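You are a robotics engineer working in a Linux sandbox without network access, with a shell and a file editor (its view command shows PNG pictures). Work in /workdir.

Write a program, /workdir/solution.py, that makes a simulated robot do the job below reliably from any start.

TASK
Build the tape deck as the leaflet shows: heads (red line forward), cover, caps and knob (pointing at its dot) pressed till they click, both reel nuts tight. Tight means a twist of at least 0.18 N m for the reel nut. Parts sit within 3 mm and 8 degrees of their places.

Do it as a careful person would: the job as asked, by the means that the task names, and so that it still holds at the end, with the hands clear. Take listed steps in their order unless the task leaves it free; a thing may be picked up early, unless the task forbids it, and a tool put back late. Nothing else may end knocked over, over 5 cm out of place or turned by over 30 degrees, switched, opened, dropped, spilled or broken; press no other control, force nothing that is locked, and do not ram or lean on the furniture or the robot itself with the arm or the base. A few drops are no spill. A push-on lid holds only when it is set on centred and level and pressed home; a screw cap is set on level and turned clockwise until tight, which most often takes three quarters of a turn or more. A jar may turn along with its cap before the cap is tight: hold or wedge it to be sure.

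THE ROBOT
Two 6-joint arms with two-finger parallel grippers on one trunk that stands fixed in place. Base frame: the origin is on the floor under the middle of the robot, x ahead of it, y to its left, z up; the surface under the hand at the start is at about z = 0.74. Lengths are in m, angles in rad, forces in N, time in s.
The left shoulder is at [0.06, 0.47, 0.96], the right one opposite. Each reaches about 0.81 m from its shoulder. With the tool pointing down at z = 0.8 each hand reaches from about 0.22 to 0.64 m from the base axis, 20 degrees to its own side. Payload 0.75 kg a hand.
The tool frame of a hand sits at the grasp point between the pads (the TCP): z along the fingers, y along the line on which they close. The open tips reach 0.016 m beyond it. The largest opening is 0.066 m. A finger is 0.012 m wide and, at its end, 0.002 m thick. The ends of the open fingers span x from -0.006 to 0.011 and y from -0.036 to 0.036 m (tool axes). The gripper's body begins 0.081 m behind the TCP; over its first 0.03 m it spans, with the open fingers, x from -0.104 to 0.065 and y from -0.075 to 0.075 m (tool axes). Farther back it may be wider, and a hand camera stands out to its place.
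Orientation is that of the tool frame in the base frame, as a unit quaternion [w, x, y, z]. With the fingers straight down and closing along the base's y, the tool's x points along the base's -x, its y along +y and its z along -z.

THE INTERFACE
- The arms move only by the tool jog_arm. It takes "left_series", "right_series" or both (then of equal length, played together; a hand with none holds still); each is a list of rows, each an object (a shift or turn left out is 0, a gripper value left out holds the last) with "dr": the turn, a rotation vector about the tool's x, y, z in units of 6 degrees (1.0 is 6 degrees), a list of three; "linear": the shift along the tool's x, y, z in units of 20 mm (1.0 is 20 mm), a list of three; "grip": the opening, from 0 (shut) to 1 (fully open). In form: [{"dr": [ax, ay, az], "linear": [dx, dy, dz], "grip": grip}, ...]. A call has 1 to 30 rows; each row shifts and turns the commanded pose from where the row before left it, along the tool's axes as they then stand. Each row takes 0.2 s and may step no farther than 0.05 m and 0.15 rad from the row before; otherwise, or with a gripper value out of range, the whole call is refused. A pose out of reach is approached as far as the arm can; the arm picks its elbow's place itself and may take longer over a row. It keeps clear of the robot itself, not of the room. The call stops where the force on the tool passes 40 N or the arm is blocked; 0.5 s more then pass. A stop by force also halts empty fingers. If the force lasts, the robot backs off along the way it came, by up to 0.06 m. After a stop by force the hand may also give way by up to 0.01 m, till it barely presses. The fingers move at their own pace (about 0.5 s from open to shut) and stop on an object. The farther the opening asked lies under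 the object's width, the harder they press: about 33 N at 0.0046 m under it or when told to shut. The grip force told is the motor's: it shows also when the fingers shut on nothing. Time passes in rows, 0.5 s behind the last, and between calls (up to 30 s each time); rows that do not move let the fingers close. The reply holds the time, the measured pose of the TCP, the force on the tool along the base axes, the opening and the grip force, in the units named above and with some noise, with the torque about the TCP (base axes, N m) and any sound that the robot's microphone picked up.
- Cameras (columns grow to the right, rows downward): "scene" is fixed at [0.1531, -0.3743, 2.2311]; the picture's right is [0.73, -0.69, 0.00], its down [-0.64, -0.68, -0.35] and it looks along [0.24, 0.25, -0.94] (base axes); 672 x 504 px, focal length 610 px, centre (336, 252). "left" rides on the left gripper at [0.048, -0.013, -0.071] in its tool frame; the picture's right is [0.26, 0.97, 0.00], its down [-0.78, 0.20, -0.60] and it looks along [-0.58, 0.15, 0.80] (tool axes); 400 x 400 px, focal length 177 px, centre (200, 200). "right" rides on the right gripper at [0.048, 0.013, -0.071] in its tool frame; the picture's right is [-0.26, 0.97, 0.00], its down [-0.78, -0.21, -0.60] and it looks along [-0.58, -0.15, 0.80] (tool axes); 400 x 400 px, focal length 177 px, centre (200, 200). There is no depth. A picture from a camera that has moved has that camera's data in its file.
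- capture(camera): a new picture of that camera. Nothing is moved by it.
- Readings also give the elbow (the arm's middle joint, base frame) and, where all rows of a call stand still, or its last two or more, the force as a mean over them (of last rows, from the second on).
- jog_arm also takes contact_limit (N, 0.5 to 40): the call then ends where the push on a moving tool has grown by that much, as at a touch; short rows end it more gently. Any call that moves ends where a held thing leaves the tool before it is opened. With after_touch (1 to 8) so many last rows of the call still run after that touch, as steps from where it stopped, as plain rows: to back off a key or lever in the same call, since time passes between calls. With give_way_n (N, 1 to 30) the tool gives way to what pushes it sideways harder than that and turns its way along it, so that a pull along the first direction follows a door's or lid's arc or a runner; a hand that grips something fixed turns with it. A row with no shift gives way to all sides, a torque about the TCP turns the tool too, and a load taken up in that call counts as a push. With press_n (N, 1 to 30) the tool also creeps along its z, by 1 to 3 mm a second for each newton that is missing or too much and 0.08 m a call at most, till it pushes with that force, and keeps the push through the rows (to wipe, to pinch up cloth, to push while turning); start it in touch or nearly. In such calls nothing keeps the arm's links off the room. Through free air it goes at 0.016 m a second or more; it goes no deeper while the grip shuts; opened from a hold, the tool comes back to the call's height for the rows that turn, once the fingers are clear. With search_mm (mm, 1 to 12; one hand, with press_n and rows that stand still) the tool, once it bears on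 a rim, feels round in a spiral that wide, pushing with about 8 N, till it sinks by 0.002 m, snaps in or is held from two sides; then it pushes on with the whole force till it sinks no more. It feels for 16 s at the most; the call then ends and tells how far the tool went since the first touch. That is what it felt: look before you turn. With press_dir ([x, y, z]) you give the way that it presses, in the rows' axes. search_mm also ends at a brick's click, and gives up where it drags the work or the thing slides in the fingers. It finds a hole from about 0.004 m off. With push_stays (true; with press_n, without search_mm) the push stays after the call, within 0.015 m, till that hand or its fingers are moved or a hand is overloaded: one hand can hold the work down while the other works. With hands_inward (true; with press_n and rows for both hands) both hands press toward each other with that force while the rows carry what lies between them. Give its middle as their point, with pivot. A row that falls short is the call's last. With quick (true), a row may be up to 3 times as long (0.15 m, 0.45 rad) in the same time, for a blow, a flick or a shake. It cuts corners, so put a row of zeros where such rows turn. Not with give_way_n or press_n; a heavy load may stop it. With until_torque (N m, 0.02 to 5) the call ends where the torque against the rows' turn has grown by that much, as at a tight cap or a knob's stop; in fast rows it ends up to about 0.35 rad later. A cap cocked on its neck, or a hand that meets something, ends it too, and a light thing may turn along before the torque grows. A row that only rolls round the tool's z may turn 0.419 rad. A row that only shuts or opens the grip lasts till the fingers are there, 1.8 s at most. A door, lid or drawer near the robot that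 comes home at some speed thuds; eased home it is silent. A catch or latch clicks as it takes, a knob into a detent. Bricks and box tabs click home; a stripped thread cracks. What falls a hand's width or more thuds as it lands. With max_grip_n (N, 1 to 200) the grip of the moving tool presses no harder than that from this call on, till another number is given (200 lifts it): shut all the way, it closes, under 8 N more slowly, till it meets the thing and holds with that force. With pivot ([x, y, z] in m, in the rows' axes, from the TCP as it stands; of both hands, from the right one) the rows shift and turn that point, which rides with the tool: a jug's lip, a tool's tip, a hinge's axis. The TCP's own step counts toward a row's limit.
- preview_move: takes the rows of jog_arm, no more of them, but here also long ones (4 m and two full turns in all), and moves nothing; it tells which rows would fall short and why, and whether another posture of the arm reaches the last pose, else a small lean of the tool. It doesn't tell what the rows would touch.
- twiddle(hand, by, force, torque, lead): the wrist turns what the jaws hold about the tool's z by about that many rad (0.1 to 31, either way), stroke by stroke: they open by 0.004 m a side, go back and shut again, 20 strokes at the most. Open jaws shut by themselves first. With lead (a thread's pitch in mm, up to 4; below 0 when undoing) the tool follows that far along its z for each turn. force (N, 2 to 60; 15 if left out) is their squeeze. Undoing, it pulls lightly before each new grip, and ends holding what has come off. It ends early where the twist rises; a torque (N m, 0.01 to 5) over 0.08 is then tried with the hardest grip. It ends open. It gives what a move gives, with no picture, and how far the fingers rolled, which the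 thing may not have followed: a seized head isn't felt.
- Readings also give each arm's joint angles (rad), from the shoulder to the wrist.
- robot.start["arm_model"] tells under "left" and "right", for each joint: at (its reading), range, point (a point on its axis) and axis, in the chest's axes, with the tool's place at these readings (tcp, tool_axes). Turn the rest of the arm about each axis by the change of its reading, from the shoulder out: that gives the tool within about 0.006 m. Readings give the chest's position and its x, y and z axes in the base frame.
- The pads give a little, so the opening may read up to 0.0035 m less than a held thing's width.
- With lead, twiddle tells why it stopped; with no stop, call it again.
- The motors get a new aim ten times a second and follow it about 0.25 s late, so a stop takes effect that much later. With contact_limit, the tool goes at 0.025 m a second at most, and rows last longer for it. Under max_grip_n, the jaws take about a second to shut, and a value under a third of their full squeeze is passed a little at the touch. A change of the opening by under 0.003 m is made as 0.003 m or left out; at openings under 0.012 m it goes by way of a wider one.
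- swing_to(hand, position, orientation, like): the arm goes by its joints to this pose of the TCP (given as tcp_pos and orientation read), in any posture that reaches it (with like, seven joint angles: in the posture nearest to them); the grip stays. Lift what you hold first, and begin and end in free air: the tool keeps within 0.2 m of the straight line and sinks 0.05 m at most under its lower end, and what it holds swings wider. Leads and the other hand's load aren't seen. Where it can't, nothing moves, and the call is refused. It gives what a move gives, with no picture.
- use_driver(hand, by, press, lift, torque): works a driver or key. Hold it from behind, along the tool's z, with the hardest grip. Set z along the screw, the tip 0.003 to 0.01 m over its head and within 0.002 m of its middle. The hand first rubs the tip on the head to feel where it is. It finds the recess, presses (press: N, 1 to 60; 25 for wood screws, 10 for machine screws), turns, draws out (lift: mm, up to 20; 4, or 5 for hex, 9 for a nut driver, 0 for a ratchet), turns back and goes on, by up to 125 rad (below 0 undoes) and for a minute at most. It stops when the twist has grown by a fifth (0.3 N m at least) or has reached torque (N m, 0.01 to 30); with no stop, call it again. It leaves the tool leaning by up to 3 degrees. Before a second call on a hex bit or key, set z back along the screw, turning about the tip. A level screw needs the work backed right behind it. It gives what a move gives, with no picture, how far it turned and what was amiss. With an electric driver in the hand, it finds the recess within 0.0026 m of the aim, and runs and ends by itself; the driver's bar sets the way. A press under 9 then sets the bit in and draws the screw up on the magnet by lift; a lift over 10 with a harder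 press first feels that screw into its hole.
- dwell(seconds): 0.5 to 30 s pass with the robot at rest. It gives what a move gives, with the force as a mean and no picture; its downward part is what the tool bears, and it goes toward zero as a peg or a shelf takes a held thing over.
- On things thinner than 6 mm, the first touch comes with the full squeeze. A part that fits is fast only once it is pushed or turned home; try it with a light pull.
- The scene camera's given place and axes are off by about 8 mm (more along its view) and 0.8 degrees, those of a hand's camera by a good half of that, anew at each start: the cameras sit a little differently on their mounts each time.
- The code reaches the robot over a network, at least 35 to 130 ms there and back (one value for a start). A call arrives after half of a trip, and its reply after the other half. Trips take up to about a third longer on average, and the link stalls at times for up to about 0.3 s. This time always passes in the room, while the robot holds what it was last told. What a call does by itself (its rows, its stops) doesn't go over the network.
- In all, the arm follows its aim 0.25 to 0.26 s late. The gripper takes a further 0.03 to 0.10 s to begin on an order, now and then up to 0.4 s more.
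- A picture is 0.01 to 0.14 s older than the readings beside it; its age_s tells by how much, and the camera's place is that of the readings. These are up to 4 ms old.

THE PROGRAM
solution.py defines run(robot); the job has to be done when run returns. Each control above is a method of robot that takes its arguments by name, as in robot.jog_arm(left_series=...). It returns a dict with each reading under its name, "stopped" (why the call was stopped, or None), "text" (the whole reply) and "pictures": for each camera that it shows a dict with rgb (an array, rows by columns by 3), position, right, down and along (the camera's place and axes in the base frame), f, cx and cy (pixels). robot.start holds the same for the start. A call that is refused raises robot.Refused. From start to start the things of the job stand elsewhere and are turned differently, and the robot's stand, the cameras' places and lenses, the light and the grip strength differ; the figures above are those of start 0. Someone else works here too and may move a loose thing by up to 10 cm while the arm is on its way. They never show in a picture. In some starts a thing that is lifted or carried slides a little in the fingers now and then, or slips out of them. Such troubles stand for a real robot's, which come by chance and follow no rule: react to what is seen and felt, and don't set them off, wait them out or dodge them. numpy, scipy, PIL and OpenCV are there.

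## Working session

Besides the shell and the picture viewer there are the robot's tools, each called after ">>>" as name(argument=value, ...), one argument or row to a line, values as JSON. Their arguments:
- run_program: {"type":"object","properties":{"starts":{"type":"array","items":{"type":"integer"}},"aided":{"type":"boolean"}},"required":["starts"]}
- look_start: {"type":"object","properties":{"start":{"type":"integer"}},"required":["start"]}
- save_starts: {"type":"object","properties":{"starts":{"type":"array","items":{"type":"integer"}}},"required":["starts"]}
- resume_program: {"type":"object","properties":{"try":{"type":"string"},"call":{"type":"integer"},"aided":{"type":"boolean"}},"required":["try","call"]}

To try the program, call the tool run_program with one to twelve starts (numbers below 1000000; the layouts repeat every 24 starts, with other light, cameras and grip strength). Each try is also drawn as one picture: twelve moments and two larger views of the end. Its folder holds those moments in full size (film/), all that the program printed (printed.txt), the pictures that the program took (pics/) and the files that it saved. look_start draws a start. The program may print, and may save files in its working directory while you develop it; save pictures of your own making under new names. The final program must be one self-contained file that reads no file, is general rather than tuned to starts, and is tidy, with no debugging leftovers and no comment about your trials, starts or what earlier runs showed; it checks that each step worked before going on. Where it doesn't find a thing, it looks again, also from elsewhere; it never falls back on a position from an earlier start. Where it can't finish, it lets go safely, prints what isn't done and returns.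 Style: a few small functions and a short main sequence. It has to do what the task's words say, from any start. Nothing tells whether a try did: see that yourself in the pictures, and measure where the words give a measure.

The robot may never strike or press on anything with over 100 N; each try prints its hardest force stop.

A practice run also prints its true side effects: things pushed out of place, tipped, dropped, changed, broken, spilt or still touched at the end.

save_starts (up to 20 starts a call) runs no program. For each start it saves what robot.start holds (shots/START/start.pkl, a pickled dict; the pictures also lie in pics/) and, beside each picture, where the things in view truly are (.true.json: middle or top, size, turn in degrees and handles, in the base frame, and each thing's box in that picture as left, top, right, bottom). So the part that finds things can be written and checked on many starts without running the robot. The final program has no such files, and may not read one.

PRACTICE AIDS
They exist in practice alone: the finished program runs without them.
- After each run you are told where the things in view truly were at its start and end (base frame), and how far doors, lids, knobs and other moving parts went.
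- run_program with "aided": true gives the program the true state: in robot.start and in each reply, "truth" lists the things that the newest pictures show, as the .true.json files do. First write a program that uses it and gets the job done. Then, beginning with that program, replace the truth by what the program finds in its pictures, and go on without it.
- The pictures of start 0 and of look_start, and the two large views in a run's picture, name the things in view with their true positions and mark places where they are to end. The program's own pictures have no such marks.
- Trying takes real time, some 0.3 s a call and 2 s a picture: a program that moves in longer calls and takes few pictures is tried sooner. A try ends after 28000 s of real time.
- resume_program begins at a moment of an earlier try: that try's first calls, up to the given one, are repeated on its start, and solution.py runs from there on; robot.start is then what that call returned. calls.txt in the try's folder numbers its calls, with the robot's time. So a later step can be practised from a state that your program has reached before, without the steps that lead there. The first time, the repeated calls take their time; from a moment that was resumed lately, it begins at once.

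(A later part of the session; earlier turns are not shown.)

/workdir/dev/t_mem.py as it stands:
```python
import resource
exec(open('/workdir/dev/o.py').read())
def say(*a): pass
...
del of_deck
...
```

```bash
cd /workdir && cat src/a_base.py src/c_arm.py; sed -n 285,315p src/j_job.py
```

```text
"""Builds the tape deck with two arms, guided by their hand cameras.

All places are kept in the deck's frame: origin in the middle of its top plate, x to the back, y to the left, z up.
"""
import re
from contextlib import suppress
from itertools import product

import cv2
import numpy as np
from numpy.linalg import inv, norm
from scipy.ndimage import gaussian_filter1d
from scipy.spatial.transform import Rotation

cv2.setNumThreads(1)
MM, DEG = 1e-3, np.pi / 180
EX, EY, EZ = np.eye(3)
RANDOM = np.random.default_rng(0)


class Trouble(Exception):
    """Something did not work out and may be tried again."""


class Unreachable(Trouble):
    """Neither hand can get at a thing."""


class Failure(Exception):
    """The job cannot go on."""


# ---------------------------------------------------------------- poses

def frame(R=np.eye(3), p=(0, 0, 0)):
    """Pose matrix (or a stack of them) from rotation and position."""
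    R, p = np.asarray(R), np.asarray(p)
    M = np.zeros(np.broadcast_shapes(R.shape[:-2], p.shape[:-1]) + (4, 4))
    M[..., :3, :3], M[..., :3, 3], M[..., 3, 3] = R, p, 1
    return M


def turn(axis, angle):
    """Pose (or a stack of them) turned about a unit axis."""
    K, a = np.cross(np.eye(3), axis), np.asarray(angle, float)[..., None, None]
    return frame(np.eye(3) + np.sin(a) * K + (1 - np.cos(a)) * (K @ K))


def shift(x=0., y=0., z=0.):
    return frame(p=np.stack(np.broadcast_arrays(x, y, z), -1))


def twist(x):
    """Pose from a shift and a rotation vector."""
    return frame(cv2.Rodrigues(np.array(x[3:6], float))[0], x[:3])


def untwist(M):
    return np.r_[M[:3, 3], Rotation.from_matrix(M[:3, :3]).as_rotvec()]


def place(M, points):
    return np.asarray(points) @ np.swapaxes(M[..., :3, :3], -1, -2) + (M[..., None, :3, 3] if M.ndim > 2 else M[:3, 3])


def unit(v):
    return v / (norm(v, axis=-1, keepdims=True) + 1e-12)


def angle_between(a, b):
    return np.arccos(np.clip((unit(a) * unit(b)).sum(-1), -1, 1))


def ramp(x, zero, one):
    return np.clip((x - zero) / (one - zero), 0, 1)


def grid(*axes):
    """All combinations of the axes' values, one flat array for each axis."""
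    return [g.ravel() for g in np.meshgrid(*axes, indexing='ij')]


def slopes(function, x, step=1e-5):
    """Value and Jacobian of a vector function."""
    y = function(x)
    return y, np.stack([(function(x + d) - y) / step for d in np.eye(len(x)) * step], -1)


# ---------------------------------------------------------------- kinematics (shoulder frame, right arm's signs)

ELBOW, FOREARM, HAND = np.array([.0595, 0, .3]), .3, .2
LOW = np.array([-1.6, -1.7, .25, -2.97, -1.65, -2.97])
HIGH = np.array([1.6, 1.17, 2.85, 2.97, 1.65, 2.97])


def links(q):
    """Poses of elbow and tool."""
    q = np.moveaxis(q, -1, 0)
    elbow = turn(EZ, q[0]) @ turn(EY, q[1]) @ frame(p=ELBOW)
    wrist = elbow @ turn(EY, q[2]) @ shift(z=FOREARM)
    return elbow, wrist @ turn(EZ, q[3]) @ turn(EY, q[4]) @ turn(EZ, q[5]) @ shift(z=HAND)


def strain(q):
    """Cost of a posture: a stretched elbow, a straight wrist or a joint near its limit."""
    cost = (2 * ramp(q[..., 2], .8, .3) + 2 * ramp(abs(q[..., 4]), .35, .1)
            + ramp(np.minimum(q - LOW, HIGH - q).min(-1), .2, 0))
    return np.nan_to_num(cost, nan=np.inf)


def forward(q):
    return links(q)[1]


def inverse(M):
    """Joint angles for both wrist postures, shape (..., 2, 6); NaN where out of reach."""
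    w = M[..., :3, 3] - HAND * M[..., :3, 2]
    upper, bend = norm(ELBOW), np.arctan2(ELBOW[0], ELBOW[2])
    cos = ((w * w).sum(-1) - upper ** 2 - FOREARM ** 2) / (2 * upper * FOREARM)
    e = np.arccos(np.where(abs(cos) <= 1, cos, np.nan))
    q1, q3 = np.arctan2(w[..., 1], w[..., 0]), e + bend
    q2 = (np.arctan2(norm(w[..., :2], axis=-1), w[..., 2]) - bend
          - np.arctan2(FOREARM * np.sin(e), upper + FOREARM * np.cos(e)))
    W = turn(EY, -q2 - q3) @ turn(EZ, -q1) @ M
    return np.stack([np.stack([q1, q2, q3, np.arctan2(s * W[..., 1, 2], s * W[..., 0, 2]),
                               s * np.arccos(np.clip(W[..., 2, 2], -1, 1)),
                               np.arctan2(s * W[..., 2, 1], -s * W[..., 2, 0])], -1) for s in (1, -1)], -2)


# ---------------------------------------------------------------- an arm with its camera

PLAY = np.array([4, 9, 4, 2.5, 2.5, 2]) * MM        # how far each joint trails its aim by friction, rad
SLACK = np.array([15, 32, 15, 12, 12, 10]) * MM     # a step back that surely reverses each joint
SAG = np.array([0, 8.5, 0, 0, 0, 0]) * MM
STIFFNESS = np.array([150, 270, 350, 80, 100, 50])  # N m per rad
TRAVEL_COST = np.array([1, 1, 1, .5, .5, .35])


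def rows_between(A, B):
    """Rows of jog_arm that lead from pose A to pose B."""
    x = untwist(inv(A) @ B)
    n = int(max(norm(x[:3]) / .047, norm(x[3:]) / .145)) + 1
    return [{'linear': (twist(-x * i / n)[:3, :3] @ x[:3] / n / .02).tolist(), 'dr': (x[3:] / n / (6 * DEG)).tolist()}
            for i in range(n)]


class Arm:
    """Moves one arm. Its calibration holds base pose (6), joint offsets (6) and camera mounting (6)."""

    def __init__(self, robot, name, heard):
        """Both arms note in heard what snaps in or pops out."""
        self.robot, self.name, self.side = robot, name, 1 if name == 'right' else -1
        self.signs = np.array([self.side, 1, 1, self.side, 1, self.side])
        self.shoulder = np.array([.06, -.47 * self.side, .96])
        self.lag, self.opening, self.load, self.heard = np.zeros(6), OPEN, None, heard
        self.read(robot.start)
        picture = robot.start['pictures'][name]
        axes = Rotation.from_matrix(np.array([picture[k] for k in ('right', 'down', 'along')]).T).as_matrix()
        self.nominal_mount = inv(forward(self.q)) @ frame(axes, picture['position'] - self.shoulder)
        self.guess_deck(np.array([.49, -.11, .812]))

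    def guess_deck(self, middle):
        """Starts the calibration afresh, with the deck about there in the robot's frame."""
        self.cal = np.r_[self.shoulder - middle, np.zeros(15)]
        self.doubt = np.diag(np.r_[.05, .05, .01, .003, .003, .05, 1e-4, [.05] * 5, [.005] * 3, [.008] * 3] ** 2)

    def read(self, reply):
        """Takes in a reply; the finely read places of tool and elbow sharpen the coarse joint angles."""
        self.reply, get = reply, lambda key: np.array(reply[f'{self.name}_{key}'])
        tool = frame(Rotation.from_quat(np.roll(get('orientation'), -1)).as_matrix(), get('tcp_pos') - self.shoulder)
        coarse = np.delete(get('joint angles'), 2) * self.signs

        def misfit(q):
            elbow, M = links(q)
            return np.r_[untwist(inv(tool) @ M) * [8, 8, 8, .7, .7, .7], q - coarse,
                         8 * (elbow[:3, 3] + self.shoulder - get('elbow'))]
        error, J = slopes(misfit, coarse)
        self.q = coarse - np.linalg.lstsq(J, error, rcond=None)[0]
        self.width, self.force = float(get('gripper_width')), get('force')
        return reply

    def tool(self, q=None, cal=None):
        """True tool pose at the joint readings q."""
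        q, cal = self.q if q is None else q, self.cal if cal is None else cal
        return twist(cal[:6]) @ forward(q + cal[6:12])

    def mount(self, cal=None):
        return self.nominal_mount @ twist((self.cal if cal is None else cal)[12:])

    def outlines(self):
        """Point sets that stand for this arm and its load in a Room."""
        elbow, wrist = place(twist(self.cal[:6]) @ links(self.q)[0], [0, 0, 0]), place(self.tool(), -HAND * EZ)
        forearm = np.concatenate([joint + circle(.06) + .05 * EZ for joint in (elbow, wrist)])
        return [forearm, place(self.tool(), HULL), place(self.tool(), self.load)]

    def solve(self, tools):
        """Joint readings, shape (..., 2, 6), that put the tool there; NaN beyond reach or limits."""
        q = inverse(inv(twist(self.cal[:6])) @ tools) - self.cal[6:12]
        q[~((q > LOW) & (q < HIGH)).all(-1)] = np.nan
        near = np.isfinite(q[..., 0]) & (tools[..., None, 0, 3] < self.cal[0] + .36)
        q[near] = np.where(clear_of_self(forward(q[near]))[:, None], q[near], np.nan)
        return q

    def nearest(self, tool, q=None):
        """The joint readings for a tool pose that lie next to q."""
        q = self.q if q is None else q
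        options = inverse(inv(twist(self.cal[:6])) @ tool) - self.cal[6:12]
        options = q + (options - q + np.pi) % (2 * np.pi) - np.pi
        best = options[np.argmin(np.nan_to_num(abs(options - q).sum(1), nan=99))]
        if not ((best > LOW - .07) & (best < HIGH + .05)).all():
            raise Trouble('a pose is out of reach')
        return best

    def jog(self, rows, **options):
        """Plays rows; it is trouble if the held part is lost, or if the hand meets something while it is not meant to press."""
        for i in range(0, len(rows), 30):
            reply = self.read(self.robot.jog_arm(**{self.name + '_series': rows[i:i + 30]}, **options))
            stopped = reply['stopped'] or ''
            self.heard += re.findall(r'\b(snap|pop)\b', reply['text'])
            if stopped or 'press_n' in options:
                self.lag = SAG
            if self.load is not None and (self.width < .4 * self.opening or 'left the tool' in stopped):
                self.load = None
                raise Trouble('it has slipped out of the fingers')
            if ('passed its limit' in stopped or 'blocked' in stopped) and not {'press_n', 'contact_limit'} & set(options):
                raise Trouble(f'the {self.name} hand has met something')
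            if stopped:
                break
        return self.reply

    @property
    def clicked(self):
        return self.heard[-1:] == ['snap']

    def follow(self, path, **options):
        """Leads the joints through a path, aiming ahead of it by their friction."""
        rows, last, aim = [], self.q, forward(self.q + self.lag - SAG)
        for q in path:
            self.lag = np.clip(self.lag + 12 * np.sign(q - last) * np.maximum(abs(q - last) - 1e-3, 0), -PLAY, PLAY)
            last, before, aim = q, aim, forward(q + self.lag - SAG)
            rows += rows_between(before, aim)
        return self.jog(rows + [{}], **options)

    def line(self, goal, step=.02, **options):
        """Moves the tool straight to a pose."""
        start, path = self.tool(), [self.q]
        x = untwist(inv(start) @ goal)
        n = int(max(norm(x[:3]) / step, norm(x[3:]) / .12)) + 1
        for i in range(1, n + 1):
            path.append(self.nearest(start @ twist(x * i / n), path[-1]))
        return self.follow(path[1:], **options)

    def rise(self, height, **options):
        return self.line(shift(z=height) @ self.tool(), **options)

    def settle(self, goal, tolerance=.9 * MM, tries=5, point=(0, 0, TIP)):
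        """Brings a point of the tool to where the goal pose has it, every joint's play taken up for going down."""
        target = self.nearest(goal)
        sinking = self.nearest(shift(z=-2 * MM) @ goal) - target
        way = np.where(sinking > 0, 1, -1)
        for attempt in range(tries):
            miss = place(goal, point) - place(self.tool(), point)
            if attempt and norm(miss * [1, 1, .5]) < tolerance:
                return True
            share = 1 if attempt == 0 or norm(miss) > 3 * MM else .6
            before = self.q + self.lag - SAG
            self.lag = way * PLAY
            aim = self.q + share * (target - self.q) + self.lag - SAG
            poses = forward(np.array([before] + [aim - way * SLACK * k for k in (1, 1, .3, 0)]))
            self.jog([row for A, B in zip(poses, poses[1:]) for row in rows_between(A, B)] + [{}])
        return False

    def press(self, force, rows=2, way=-EZ, **options):
        """Pushes with a force, then takes the push off again."""
        if not self.jog([{}] * rows, press_n=force, press_dir=(way @ self.tool()[:3, :3]).tolist(), **options)['stopped']:
            self.ease_off(way)

    def ease_off(self, way=-EZ):
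        """A stop at the slightest touch draws the arm's aim back to where the tool is."""
        self.jog([{'linear': (.4 * way @ self.tool()[:3, :3]).tolist()}], contact_limit=.5)

    def bear_down(self, force):
        """Pushes hard on what the hand touches; the aim leans so that the soft joints add no push to the side."""
        J = slopes(lambda q: self.tool(q)[:3, 3], self.q)[1]
        way = unit(-J / STIFFNESS @ J[2])
        self.press(min(-force * way[2], 30), 14, way)

    def pull(self, goal, force):
        """Aims so that the tool, held back at the goal, pulls with about that force; tells what it feels and how far it trails."""
        aim = self.nearest(goal) + force @ slopes(lambda q: self.tool(q)[:3, 3], self.q)[1] / STIFFNESS
        self.jog(rows_between(forward(self.q + self.lag - SAG), forward(aim - SAG)) + [{}])
        self.lag = aim - self.q
        return self.force, norm((self.tool(aim) - self.tool())[:3, 3])

    def route(self, goal, room):
        """A joint path to the goal, arched as much as it takes to clear the room."""
        t = np.linspace(0, 1, 60)[:, None]
        plain = [-size * np.eye(6)[joint] for size in (0, .06, .12, .2, .3, .45, .6) for joint in (1, 2)]
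        wild = np.linspace(.1, 1, 400)[:, None] * RANDOM.normal([0, -.5, -.3, 0, 0, 0], [.3, .4, .6, .5, .7, .5], (400, 6))
        for arch in [*plain, *wild]:
            path = self.q + t * (goal - self.q) + arch * np.minimum(1, 5 * np.minimum(t, 1 - t))
            path[:, 2] = np.maximum(path[:, 2], min(self.q[2], goal[2], .5))
            free = room.clearance(self.tool(path), self.opening, self.load)
            wanted = np.minimum(.03, np.minimum(free[0] + t[:, 0] * .15, free[-1] + (1 - t[:, 0]) * .15) - .004)
            within = (path > np.minimum(LOW, self.q) - .08) & (path < np.maximum(HIGH, self.q) + .06)
            if (free > wanted).all() and within.all() and clear_of_self(forward(path[10:-10])).all():
                break
        else:
            raise Trouble('no free way')
        tools = forward(path)
        size = np.max([norm(np.diff(tools[:, :3, 3], axis=0), axis=1) / .04, abs(np.diff(path, axis=0)).max(1) / .2,
                       norm(np.diff(tools[:, :3, :3], axis=0), axis=(1, 2)) / .19], 0)
        gone = np.r_[0, np.cumsum(size + 1e-9)]
        marks = np.linspace(0, gone[-1], int(gone[-1]) + 2)[1:]
        return np.stack([np.interp(marks, gone, joint) for joint in path.T], 1)

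    def travel(self, goal, room):
        for attempt in range(4):
            self.follow(self.route(goal, room))
            if abs(self.q - goal).max() < .08:
                return
        raise Trouble(f'the {self.name} arm does not get where it should')

    def park(self, room):
        goal = np.r_[-.25 * self.side, -.75, 1.9, self.q[3:]]
        if abs(self.q - goal).max() > .1:
            self.travel(goal, room)

    def grip(self, width, **options):
        self.opening, self.load = min(width, OPEN), None
        if abs(self.width - self.opening) > MM:
            self.jog([{'grip': self.opening / OPEN}], **options)

    def aim_camera(self, target, distance, room, direction=-EZ, heading=None):
        """Joint readings that show the target above the fingertips, seen as nearly along direction as may be."""
        azimuth, slant, roll, extra = grid(np.arange(16) * np.pi / 8, np.arange(0, 61, 10) * DEG, np.arange(18) * np.pi / 9, [0, .04, .1])
        rays = turn(EZ, azimuth) @ turn(EY, np.pi - slant) @ turn(EZ, roll)
        tools = frame(p=target) @ rays @ shift(z=-distance - extra) @ turn(EX, -.25) @ inv(self.mount())
        q = self.solve(tools)
        beam = np.stack(grid([-.012, 0, .012], [-.012, 0, .012], np.arange(-.15, -.03, .008)), -1)
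        beams = place(frame(p=target) @ rays[::54], beam).reshape(-1, 9, len(beam) // 9, 3)
        hidden = ((room.above(beams, 0) < 0) | (beams[..., ::2] < self.cal[:3:2] + PLATFORM + .01).all(-1)).any(2).mean(1)
        cost = 6 * angle_between(rays[:, :3, 2], direction) + 30 * extra + 8 * np.repeat(hidden, 54)
        cost = cost[:, None] + .5 * abs(q - self.q) @ TRAVEL_COST + .7 * strain(q)
        if heading is not None:
            cost += 3 * angle_between(-rays[:, :3, 1], np.array([np.cos(heading), np.sin(heading), 0]))[:, None]
        order = np.argsort(cost.ravel())[:np.isfinite(cost).sum()]
        for batch in np.array_split(order, 12):
            free = batch[room.clearance(tools[batch // 2], self.opening) > .025]
            if len(free):
                return q.reshape(-1, 6)[free[0]]
        raise Trouble('no view of that place')

    def snap(self):
        return Picture(self, self.robot.capture(camera=self.name)['pictures'][self.name])

    raise Trouble('it does not go in')


PECKS = np.r_[[[0, 0, 0]], circle(1.5, 5), circle(3, 8)] * MM


def thread_on(nut, move, step):
    """Sets the nut on the spindle's end, at and round the middle, till it stays there under a light pull."""
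    arm, move.pose[2, 3] = move.arm, step.goal[2, 3]
    for aside in PECKS:
        line_up(nut, move, 7 * MM, aside)
        arm.press(5, 6)
        height = height_over(move)
        say('pecked', aside * 1e3, (arm.tool() @ inv(move.grasp) - move.pose)[:3, 3] * 1e3, arm.reply[arm.name + '_force'])
        arm.rise(12 * MM, contact_limit=10)
        say('pulled', '%.1f' % ((height_over(move) - height) * 1e3), arm.reply[arm.name + '_force'], arm.reply['stopped'] and 'stopped')
        if height_over(move) < height + 2.5 * MM:
            return leave(nut, move, step)
    raise Trouble('it does not take the thread')


def watch(bench, reel, move):
    """Where the other arm sees the lower mouth of the held reel's bore."""
    holder, watcher = move.arm, bench.other(move.arm)
    expected, room = holder.tool() @ inv(move.grasp), bench.room(reel, holder.outlines())
    outward, pictures = np.arctan2(*(expected[:3, 3] - watcher.cal[:3])[1::-1]), []
    watcher.grip(OPEN)
    for side in (1, -1):
        watcher.travel(watcher.aim_camera(expected[:3, 3], .2, room, slanted(outward + side, .5)), room)
        pictures.append(watcher.snap())
    pose, score = search(reel.shape, pictures, expected @ YAWS[:12], [4 * MM, 4 * MM, 4 * MM, .1, .1, .1], 3000, 14)
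```

```bash
cd /workdir && cat src/f_vision.py src/g_scene.py; cat dev/t_mem.py
```

```text
# ---------------------------------------------------------------- finding a shape's pose in pictures

BLURS = (3.2, 1.5, 0)
ONE_WAY_UP = ('cap', 'reel nut')


def paint_map(picture, name):
    """How much each pixel looks like a paint, from 0 to 1."""
    r, g, b = np.moveaxis(picture.rgb / np.float32(picture.arm.white), -1, 0)
    red, blue = np.log((r + 12) / (g + 12)), np.log((b + 12) / (g + 12))
    purple, warm = red + blue, (red - blue) / 2
    return {'red': lambda: ramp(purple, .12, .45) * ramp(red, .1, .3) * ramp(r, 10, 40),
            'green': lambda: ramp(red, .1, -.1) * ramp(blue, -.04, -.16) * ramp(purple, -.15, -.35),
            'blue': lambda: ramp(warm, -.05, -.25) * ramp(blue, .1, .25),
            'teal': lambda: ramp(red, -.03, -.15) * ramp(abs(blue - .02), .25, .12) * ramp(purple, 0, -.1),
            'brass': lambda: np.maximum(ramp(purple, -.1, -.3) * ramp(red, -.2, -.08), .6 * ramp(g, 215, 240)),
            'pine': lambda: ramp(purple, -.02, -.12) * ramp(warm, .04, .14) * ramp(g, 50, 90),
            'steel': lambda: ramp(abs(warm), .2, .1) * ramp(abs(purple - .03), .2, .1) * ramp(g, 25, 85),
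            'white': lambda: ramp(abs(warm), .3, .15) * ramp(g / (cv2.GaussianBlur(g, (0, 0), 3) + 5), 1, 1.4),
            'black': lambda: ramp(abs(warm) + g / 1000, .28, .17) * ramp(abs(purple - .04), .3, .15) * ramp(g, 170, 80),
            'hole': lambda: ramp(g / (cv2.GaussianBlur(g, (0, 0), 3) + 5), .9, .4)}[name]()


def edge_map(rgb):
    """Direction (as a doubled angle) and sharpness of colour edges, near 1 on any clear edge."""
    r, g, b = np.moveaxis(cv2.GaussianBlur(rgb, (0, 0), .6), -1, 0)
    level = cv2.GaussianBlur(r + g + b, (0, 0), 2.5) + 60
    shares = np.stack([r - g, b - g], -1) / (r + g + b + 40)[..., None]
    slope = [cv2.Scharr(np.dstack([r + g + b, shares]), -1, *d, scale=1 / 32) for d in ((1, 0), (0, 1))]
    dx, dy = (np.dstack([s[..., 0] / level, 6 * s[..., 1:]]) for s in slope)
    doubled = np.dstack([(dy * dy - dx * dx).sum(2), -2 * (dx * dy).sum(2)])
    size = np.sqrt(np.hypot(doubled[..., 0], doubled[..., 1])) + 1e-6
    return doubled / (size * (cv2.dilate(size, np.ones((3, 3))) + .07))[..., None]


def layer(picture, name, level):
    """A picture's map of edges or of one paint at a level of blur, in thousandths."""
    if (name, level) not in picture.layers:
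        if BLURS[level]:
            gain = 1 + .45 * BLURS[level] if name == 'edges' else 1
            made = gain * cv2.GaussianBlur(np.float32(layer(picture, name, 2)), (0, 0), BLURS[level] * (1 if name == 'edges' else .6))
        elif name == 'edges':
            made = 1000 * edge_map(picture.rgb) * picture.free[..., None]
        else:
            made = 1000 * paint_map(picture, name) * picture.free
        picture.layers[name, level] = np.int16(made)
    return picture.layers[name, level]


def look_up(image, u, v):
    return cv2.remap(image, u, v, cv2.INTER_LINEAR)


def agreement(shape, poses, picture, level):
    """How well each pose of the shape explains the picture: about 1 where all fits, 0 where nothing is seen."""
    M = np.float32(picture.view @ poses)
    R, t = M[:, :3, :3], M[:, :3, 3:]
    eye = -(t * R).sum(1)
    focal, (cx, cy) = np.float32(picture.focal), np.float32(picture.centre)
    size = np.float32(shape.scale * focal / max(np.median(t[:, 2]), .03))

    def project(points):
        x, y, z = np.moveaxis((R.reshape(-1, 3) @ points.T).reshape(len(R), 3, -1) + t, 1, 0)
        zoom = focal / np.maximum(z, .01)
        return x * zoom, y * zoom, zoom

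    def facing(points, normals):
        return eye @ normals.T - (points * normals).sum(1)

    E = shape.edges
    u, v, zoom = project(E[:, :3])
    du, dv, dz = np.moveaxis((R.reshape(-1, 3) @ E[:, 3:6].T).reshape(len(R), 3, -1), 1, 0)
    du, dv = du - u * dz / focal, dv - v * dz / focal
    length = np.sqrt(du * du + dv * dv) + np.float32(1e-9)
    one, other = facing(E[:, :3], E[:, 6:9]) > 0, facing(E[:, :3], E[:, 9:12]) > 0
    found = look_up(layer(picture, 'edges', level), u + cx, v + cy)
    fits = (found[..., 0] * (du * du - dv * dv) + found[..., 1] * (2 * du * dv)) / (1000 * length)
    fits -= np.float32(.15) * length * look_up(picture.free, u + cx, v + cy)
    score = (fits * zoom * ((one ^ other) + (one & other) * E[:, 12])).sum(1) / (3.5 * size)
    middle = t[:, :2, 0] * focal / t[:, 2]
    across = np.sign((u - middle[:, :1]) * dv - (v - middle[:, 1:]) * du) * (.06 * size + 1) / length
    inside, outside = (look_up(layer(picture, shape.paint, level), u + cx + k * dv, v + cy - k * du) for k in (-across, across))
    seen = look_up(picture.free, u + cx + across * dv, v + cy - across * du)
    score += ((inside - outside) * seen * length * zoom * (one ^ other)).sum(1) / (9000 * size)
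    for paint, S in shape.spots.items():
        u, v, zoom = project(S[:, :3])
        area = np.maximum(facing(S[:, :3], S[:, 3:6]), 0) * zoom * zoom * zoom * (S[:, 6] / focal)
        if shape.mirror and paint in (shape.paint, 'hole'):
            view, up = unit(eye), np.float32(picture.up @ poses[:, :3, :3])
            area *= .2 + .8 * ramp(2 * (view @ S[:, 3:6].T) * (up @ S[:, 3:6].T) - (view * up).sum(1)[:, None], -.1, .3)
        shown = look_up(layer(picture, paint, level), u + cx, v + cy) / np.float32(1000) - S[:, 7]
        score += (shown * area * look_up(picture.free, u + cx, v + cy)).sum(1) / size ** 2 * (.4 if paint == shape.paint else 1)
    return score


def jitter(poses, noise):
    """Poses shifted and turned about their own origins, along the axes of the frame they are given in."""
    moved = poses.copy()
    moved[:, :3, :3] = Rotation.from_rotvec(noise[:, 3:]).as_matrix() @ poses[:, :3, :3]
    moved[:, :3, 3] += noise[:, :3]
    return moved


def surprise(poses, expected, shifts, angle):
    """What it costs poses to differ from the expected one, given the usual shifts along the axes and the usual turn."""
    moved = (poses[:, :3, 3] - expected[:3, 3]) / shifts
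    turned = norm(poses[:, :3, :3] - expected[:3, :3], axis=(1, 2)) / (2 ** .5 * angle)
    return .05 * (np.log1p(moved ** 2).sum(1) + np.log1p(turned ** 2))


def search(shape, pictures, starts, spread, count=600, rounds=9, cost=lambda poses: 0):
    """Best pose and its agreement, sought around the starts; spread gives the doubt in shift and turn."""
    spread = np.array(spread, float)
    pixel = np.mean([norm(p.camera[:3, 3] - starts[0, :3, 3]) / p.focal for p in pictures])
    one_pixel = np.repeat([pixel, pixel / (.6 * shape.scale)], 3)
    poses = starts[np.arange(count) % len(starts)]
    poses, kept = jitter(poses, RANDOM.normal(size=(count, 6)) * spread), poses[:0]
    few = max(count // 4, 60)
    for step in np.geomspace(max(2.5, .03 * shape.scale / pixel), .12, rounds):
        level = 0 if step > 2 else 1 if step > .8 else 2
        poses = np.r_[kept, poses]
        score = np.mean([agreement(shape, poses, p, level) for p in pictures], 0)
        order = np.argsort(cost(poses) - score)
        kept = poses[order[:max(3, int(few * min(step, 2.5) / 12))]]
        noise = RANDOM.normal(size=(few, 6)) * np.minimum(.6 * step * one_pixel, .5 * spread)
        poses = jitter(kept[np.arange(few) % len(kept)], noise)
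    return kept[0], score[order[0]]


def tones(picture, poses, lines, normal, mix):
    """A mix of the logarithms of red and green along lines on one face of each pose, and how well that face is seen."""
    uv = picture.project(place(poses, lines.reshape(-1, 3) * MM))
    tone = np.log(sample(picture.rgb, uv) / picture.arm.white + 25)[..., :2] @ mix
    facing = unit(place(inv(poses), [picture.camera[:3, 3]])[:, 0] - lines.mean((0, 1)) * MM) @ normal
    return tone.reshape(len(poses), len(lines), -1).mean(2), ramp(facing, .15, .45) * ramp(sample(picture.free, uv).mean(1), .6, 1)


def weighed(findings):
    return sum(value * weight for value, weight in findings) / np.maximum(sum(weight for _, weight in findings), 1)


def stripe_shown(pictures, poses, start, end, normal, mix, leeway):
    """By how much a line, sought a few half millimetres to either side, stands out from both of its sides."""
    lines = np.linspace(start, end, 8) + np.arange(-6 - leeway, 7 + leeway)[:, None, None] * EY / 2
    return weighed([(np.maximum(t[:, 6:-6] - np.maximum(t[:, :-12], t[:, 12:]), 0).max(1), weight)
                    for t, weight in (tones(p, poses, lines, normal, mix) for p in pictures)])


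def orient(kind, pose, pictures):
    """The pose turned till the knob's pointer, the cover's open front, a head's red line or a blind hole lies where it is seen."""
    if kind == 'knob':
        spins = turn(EZ, np.arange(360) * DEG)
        poses = pose @ np.r_[spins, turn(EX, np.pi) @ spins]
        shown = stripe_shown(pictures, poses, (3, 0, 9.3), (11, 0, 9.3), EZ, [0, .2], 2)
        shown = gaussian_filter1d(shown.reshape(2, -1), 5, mode='wrap').ravel()
    elif kind == 'cover':
        poses, face = pose @ turn(EZ, [0, np.pi]), np.stack(grid([-24], np.linspace(-45, 45, 12), np.linspace(-12, 9, 6)), -1)
        shown = weighed([(t[:, 0] - .05, weight) for t, weight in (tones(p, poses, face[None], -EX, [1, -1]) for p in pictures)])
    elif kind.endswith('head'):
        poses = pose @ turn(EZ, np.arange(4) * np.pi / 2)
        shown = (stripe_shown(pictures, poses, (-9.5, 0, 10), (-3, 0, 10), EZ, [.35, -.35], 6)
                 + stripe_shown(pictures, poses, (-11, 0, -6), (-11, 0, 8), -EX, [.35, -.35], 6))
    elif kind in ONE_WAY_UP:
        poses, (width, _, height) = pose @ turn(EX, [0, np.pi]), SHAPES[kind].size / MM
        rings = np.r_[[circle(.35 * width, 8)], circle(1, 8) + np.r_[[0 * EZ], circle(1.5, 6)][:, None]] - height / 2 * EZ
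        least = .22 + .6 * ramp(poses[:, 2, 2], 0, -1)
        shown = weighed([(t[:, 0] - t[:, 1:].min(1) - least, weight) for t, weight in (tones(p, poses, rings, -EZ, [1, 1]) for p in pictures)])
    else:
        return pose
    say('orient', kind, shown.argmax(), '%.2f %.2f' % (shown.max(), shown[0]))
    return poses[shown.argmax()] if shown.max() - np.median(shown) > .05 else pose


# ---------------------------------------------------------------- the things on the table

COUNTS = {'spacer': 3, 'cap': 3, 'guide roller': 2, 'reel table': 2, 'reel nut': 2}
TRAYS, REELS = ('left tray', 'right tray'), ('full reel', 'empty reel')
FIXTURES, LARGE = TRAYS + ('leaflet', 'stand', 'spindle'), REELS + ('cover', 'reel table')
SMALL = tuple(kind for kind in SHAPES if kind not in FIXTURES + LARGE)
PEGS = {'left tray': [(-29, 72), (-29, 27), (-29, -17)], 'right tray': [(30, 80), (30, 28), (30, -26)]}
TRAY, STAND = TABLE + 12 * MM, TABLE + 36 * MM
YAWS = turn(EZ, np.arange(36) * 10 * DEG)
LIKELY, SURE = .45, .5      # agreement of a part with pictures from afar and from close by
UNSEEN = [block((-300, 300), (-700, 700), 0)] + [block((200 + 25 * i, 600), (-330, 330), -25 + 45 * i) for i in range(6)]


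def over_deck(points, margin=0.):
    return (abs(points[..., :2]) < PLATE + margin).all(-1)


class Part:
    def __init__(self, kind, pose, score=1.):
        self.kind, self.shape, self.pose, self.score = kind, SHAPES[kind], pose, score
        self.checked = self.fitted = False

    @property
    def middle(self):
        return self.pose[:3, 3]

    def top(self):
        return place(self.pose, self.shape.hull)[:, 2].max()

    def merit(self):
        """Of two parts seen in one place, the one that explains more."""
        return (self.score - .2) * self.shape.scale ** .5

    def outlines(self):
        """Point sets that stand for the part in a Room."""
        if self.kind == 'leaflet':
            return [place(self.pose, box_points((x, x + 50), (-220, 220), (0, 10), 1000)) for x in range(-160, 140, 50)]
        if self.kind in TRAYS:
            return [place(self.pose, P) for P in [self.shape.hull] + [disc(*peg, 3, 12) for peg in PEGS[self.kind]]]
        if self.on_stand():
            return self.stand().outlines()
        return [place(self.pose, P) for P in np.split(self.shape.hull, [8] if self.kind.endswith('head') else [])]

    def on_stand(self):
        return self.kind in REELS and STAND < self.middle[2] < STAND + .012

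    def stand(self):
        return Part('stand', shift(*self.middle[:2], (TABLE + STAND) / 2))

    def covers(self, points, margin=0.):
        """Whether points lie within the part's outline."""
        local = abs(place(inv(self.pose), points))
        if self.shape.is_round:
            local[..., 0], local[..., 1] = norm(local[..., :2], axis=-1), 0
        return (local < self.shape.size / 2 + margin).all(-1)

    def overlaps(self, other):
        return ((self.kind in FIXTURES) == (other.kind in FIXTURES)
                and (self.covers(other.middle, 3 * MM) or other.covers(self.middle, 3 * MM)))


def missing(parts, kinds=LARGE + SMALL):
    return [kind for kind in kinds if sum(p.kind == kind for p in parts) < COUNTS.get(kind, 1)]


def room_of(parts, more=(), edge=TABLE_EDGE):
    roofs = [(p.middle.tolist(), 64 * MM, 6.5 * MM) for p in parts if p.on_stand()]
    return Room(DECK + [points for p in parts for points in p.outlines()] + list(more), roofs, edge)


def lying(shape, R):
    """The shape turned by R, with its lowest point at height zero."""
    return shift(z=-place(R, shape.hull)[:, 2].min()) @ R


def rests(kind):
    """The ways in which a kind of thing lies on a level surface."""
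    shape, upright, flipped, side = SHAPES[kind], np.eye(4), turn(EX, np.pi), turn(EX, np.pi / 2)
    if kind == 'leaflet':
        return [lying(shape, turn(EY, -60 * DEG))]
    if kind in FIXTURES + REELS + ('cover',):
        return [lying(shape, upright)]
    if kind.endswith('head'):
        return [shift(z=10 * MM)] + [lying(shape, R) for R in (upright, flipped, *(side @ YAWS[::9]))]
    if kind == 'knob':
        return [lying(shape, R) for R in (upright, flipped, *(side @ YAWS[::9]))]
    return [lying(shape, R) for R in ((upright, flipped, side) if kind in ONE_WAY_UP else (upright, side))]


def leanings(kind):
    """Ways in which a small round part may lean on something."""
    tilts = (20, 35, 55) if kind in SMALL and SHAPES[kind].is_round else ()
    return [lying(SHAPES[kind], turn(EX, tilt * DEG)) for tilt in tilts]


def all_ways(kind):
    return rests(kind) + leanings(kind)


def floors(kind, spot, parts):
    """Heights of what a thing at that spot may lie on."""
    if kind in FIXTURES:
        return [TABLE]
    lowest = [0.] if over_deck(spot, .005) else [STAND, TABLE] if kind in REELS else [TABLE]
    return lowest + [p.top() for p in parts if p.kind in TRAYS + LARGE and p.covers(np.r_[spot[:2], p.middle[2]], .015)]


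def resting_starts(kind, spot, parts, ways):
    """For each of some ways to lie at a spot, poses to start a search from; only a tray has holes for plugs."""
    yaws = YAWS[np.arange(-2, 3)] if kind in FIXTURES else YAWS
    return [shift(*spot[:2], z) @ yaws @ way for z in floors(kind, spot, parts) for way in ways
            if abs(z - TRAY) < MM or place(way, SHAPES[kind].hull)[:, 2].min() > -MM]


def sight(picture, points, parts):
    """How well a picture shows the points: from nearby, from above, and not behind fingers, deck, reels or leaflet."""
    ray = picture.camera[:3, 3] - points

    def at_height(z):
        return points + ray * (z - points[..., 2:]) / ray[..., 2:]
    hidden = over_deck(at_height(0), .004) & (points[..., 2] < 0)
    for reel in (p for p in parts if p.on_stand()):
        hidden |= reel.covers(at_height(reel.middle[2])) & (points[..., 2] < STAND)
    for leaflet in (p for p in parts if p.kind == 'leaflet'):
        (_, aside, ahead), way = np.moveaxis(place(inv(leaflet.pose), points), -1, 0), ray @ leaflet.pose[:3, :3]
        hidden |= (ahead < .03) & (abs(aside + (.03 - ahead) * way[..., 1] / np.maximum(way[..., 2], .01)) < .25)
    steep = np.maximum(ray[..., 2], 0) / norm(ray, axis=-1)
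    return sample(picture.free, picture.project(points)) * ~hidden * steep ** 4 / (ray * ray).sum(-1)


def best_views(pictures, point, parts, count=4):
    worth = np.array([sight(p, point[None], parts)[0] for p in pictures])
    return [pictures[i] for i in np.argsort(-worth)[:count] if worth[i] > .08 * worth.max()]


class Overview:
    """Pictures laid together over the table, to tell where a paint shows."""
    CELL = 3 * MM

    def __init__(self, pictures, parts, deck_too):
        self.pictures, self.parts, self.looks = pictures, parts, {}
        for picture in pictures:
            picture.layers.clear()
        x, y = np.meshgrid(np.arange(-.27, .4, self.CELL), np.arange(-.7, .76, self.CELL), indexing='ij')
        self.points = np.stack([x, y, 0 * x], -1)
        deck = over_deck(self.points, .004)
        self.points[..., 2] = np.where(deck, 0, TABLE)
        self.grounds = [~deck & (x > TABLE_EDGE + .005)] + [deck] * deck_too

    def evidence(self, paint, height):
        if height not in self.looks:
            points = self.points + height * EZ
            self.looks[height] = [(np.float32(p.project(points)), np.float32(sight(p, points, self.parts))) for p in self.pictures]
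        shown = sum(sample(layer(p, paint, 2), uv) * worth for p, (uv, worth) in zip(self.pictures, self.looks[height]))
        return shown / (1000 * sum(worth for _, worth in self.looks[height]) + 500)

    def patches(self, paint, size, heights, count):
        """The spots where a patch of that paint and size stands out most from the table or from the deck."""
        size, maps = size / self.CELL, [self.evidence(paint, h) for h in heights]
        for ground in self.grounds:
            contrasts = [abs(m - np.median(m[ground])) * ground for m in maps]
            blobs = np.max([cv2.GaussianBlur(c, (0, 0), .3 * size) - cv2.GaussianBlur(c, (0, 0), .6 * size) for c in contrasts], 0)
            peaks = np.argwhere((blobs == cv2.dilate(blobs, np.ones((int(size * .6) * 2 + 1,) * 2))) & (blobs > .04))
            yield from (self.points[i] + heights[0] * EZ for i in sorted(map(tuple, peaks), key=lambda i: -blobs[i])[:count])

    def candidates(self, kind):
        shape = SHAPES[kind]
        if kind not in SMALL:
            return self.patches(shape.paint, shape.scale, (.048, .015) if kind in REELS else (.024,), 5)
        spots = []
        for paint in {'black': ('black', 'steel', 'brass'), 'steel': ('steel', 'black')}.get(shape.paint, [shape.paint]):
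            for new in self.patches(paint, .02, (.012, .024), 14 if paint == shape.paint else 10):
                if all(norm(new - old) > .01 for old in spots):
                    spots.append(new)
        return spots

    def sightings(self, kind, ways):
        """Likely places of a kind of thing that lies in one of these ways, as parts, the best first."""
        spots = [s for s in self.candidates(kind) if not any(p.covers(s) for p in self.parts if p.kind not in FIXTURES)]
        found, distinct = [guess(kind, best_views(self.pictures, s, self.parts), s, self.parts, ways) for s in spots], []
        for part in sorted(filter(None, found), key=lambda part: -part.score):
            impossible = part.middle[0] < TABLE_EDGE + .005 or (part.middle[2] < 0 and over_deck(part.middle, [0, .012]))
            if not impossible and not any(part.overlaps(p) for p in self.parts + distinct):
                distinct.append(part)
        return distinct


def guess(kind, pictures, spot, parts, ways):
    """A part of that kind near the spot, if the pictures allow for one."""
    if pictures:
        starts, doubt = np.concatenate(resting_starts(kind, spot, parts, ways)), .002 + .1 * SHAPES[kind].scale
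        pose, score = search(SHAPES[kind], pictures[:2], starts, [doubt, doubt, 0, 0, 0, .1], max(400, 4 * len(starts)), 4)
        if score > .5 * LIKELY:
            starts[:, :2, 3] = pose[:2, 3]
            return Part(kind, *search(SHAPES[kind], pictures, starts, [doubt / 2, doubt / 2, 0, 0, 0, .1], 900))


def find_leaflet(pictures):
    views = best_views(pictures, np.array([.3, 0, 0]), [])
    starts = shift(.37, 0, TABLE) @ rests('leaflet')[0]
    return Part('leaflet', *search(SHAPES['leaflet'], views, starts[None], [.04, .07, 0, 0, 0, .25], 3000, 14))


def take_stock(pictures, parts):
    """Adds to the parts the things that the pictures show, the plainest kinds first."""
    for kinds, ways in ((TRAYS, rests), (LARGE, rests), (('reel nut', 'cap'), rests), (SMALL, rests), (SMALL, all_ways)):
        overview = Overview(pictures, parts, False)
        found = [new for kind in missing(parts, kinds) for new in overview.sightings(kind, ways(kind))]
        for new in sorted(found, key=Part.merit, reverse=True):
            if new.score > LIKELY and missing(parts, [new.kind]) and not any(new.overlaps(p) for p in parts):
                parts.append(new)


def tilt(pose, other):
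    """Angle between the ways up of two poses, as seen from the part."""
    return angle_between(pose[2, :3], other[2, :3])


def locate(kind, pictures, spot, parts):
    """A part near a spot: lying in one of its ways, or leaning if that fits clearly better."""
    def fits(ways, parts):
        found = [search(shape, pictures, starts, [4 * MM, 4 * MM, 0, 0, 0, .1], 700, 7) for starts in resting_starts(kind, spot, parts, ways)]
        return [pose for pose, _ in sorted(found, key=lambda f: -f[1])]
    shape = SHAPES[kind]
    poses = fits(rests(kind), parts)
    level = max((Part(kind, *search(shape, pictures, pose[None], [MM, MM, 0, 0, 0, .05], 300)) for pose in poses[:3]), key=Part.merit)
    starts = np.array(poses[:4])
    starts[:, :3, 3] = level.middle
    leaning = max((Part(kind, *search(shape, pictures, np.array(s), [2 * MM, 2 * MM, 2 * MM, a, a, a], 1800, 12))
                   for s, a in ((starts, .4), (fits(leanings(kind), [])[:2], .1)) if len(s)), key=Part.merit)
    ground = room_of(parts).above(leaning.middle + circle(shape.size.max() / 2 + 2 * MM), 0)
    gain = .06 if np.ptp(ground) > 2 * MM else .2
    part = leaning if leaning.score > level.score + gain and tilt(leaning.pose, level.pose) > 9 * DEG else level
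    part.pose = orient(kind, part.pose, pictures)
    return part


def identify(kind, pictures, spot, parts):
    """The part at a spot: of the expected kind, unless another kind explains the pictures clearly better."""
    part = locate(kind, pictures, spot, parts)
    others = missing([p for p in parts if p.fitted], SMALL) if kind in SMALL else []
    ways = rests if part.score > .9 else all_ways
    rivals = [guess(other, pictures, spot, parts, ways(other)) for other in others if other != kind]
    say('identify', kind, '%.2f' % part.score, [(r.kind, round(float(r.score), 2)) for r in rivals if r and r.overlaps(part)])
    rivals = [r for r in rivals if r and r.overlaps(part) and r.score > SURE and r.merit() > 1.15 * part.merit()]
    return locate(max(rivals, key=Part.merit).kind, pictures, spot, parts) if rivals else part
import resource
exec(open('/workdir/dev/o.py').read())
def say(*a): pass
rss('import')
R=Run(41,123)
of_deck=[R.pic(n) for n in R.by('learn_arm')+R.by('find_deck') if n<70]; pics=[R.pic(n) for n in R.by('look<survey')]
print(len(of_deck),len(pics)); rss('pictures')
parts=[find_leaflet(of_deck+pics)]; rss('leaflet')
del of_deck
take_stock(pics,parts); rss('stock'); print(missing(parts))
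print(sum(l.nbytes for p in pics for l in p.layers.values())//2**20,'MB layers')
del pics; rss('freed')
b=bench_of(123,('stock.pkl',))
for i in (0,3,4,5,16):
    part=[p for p in b.parts if p.kind==STEPS[i].kind][0]
    plan=Plan(b.arms,part,STEPS[i],b.room(part)); plan.first_move(); rss('plan %d'%i)
b.arms[0].aim_camera(np.zeros(3),.3,b.room()); rss('aim')
```

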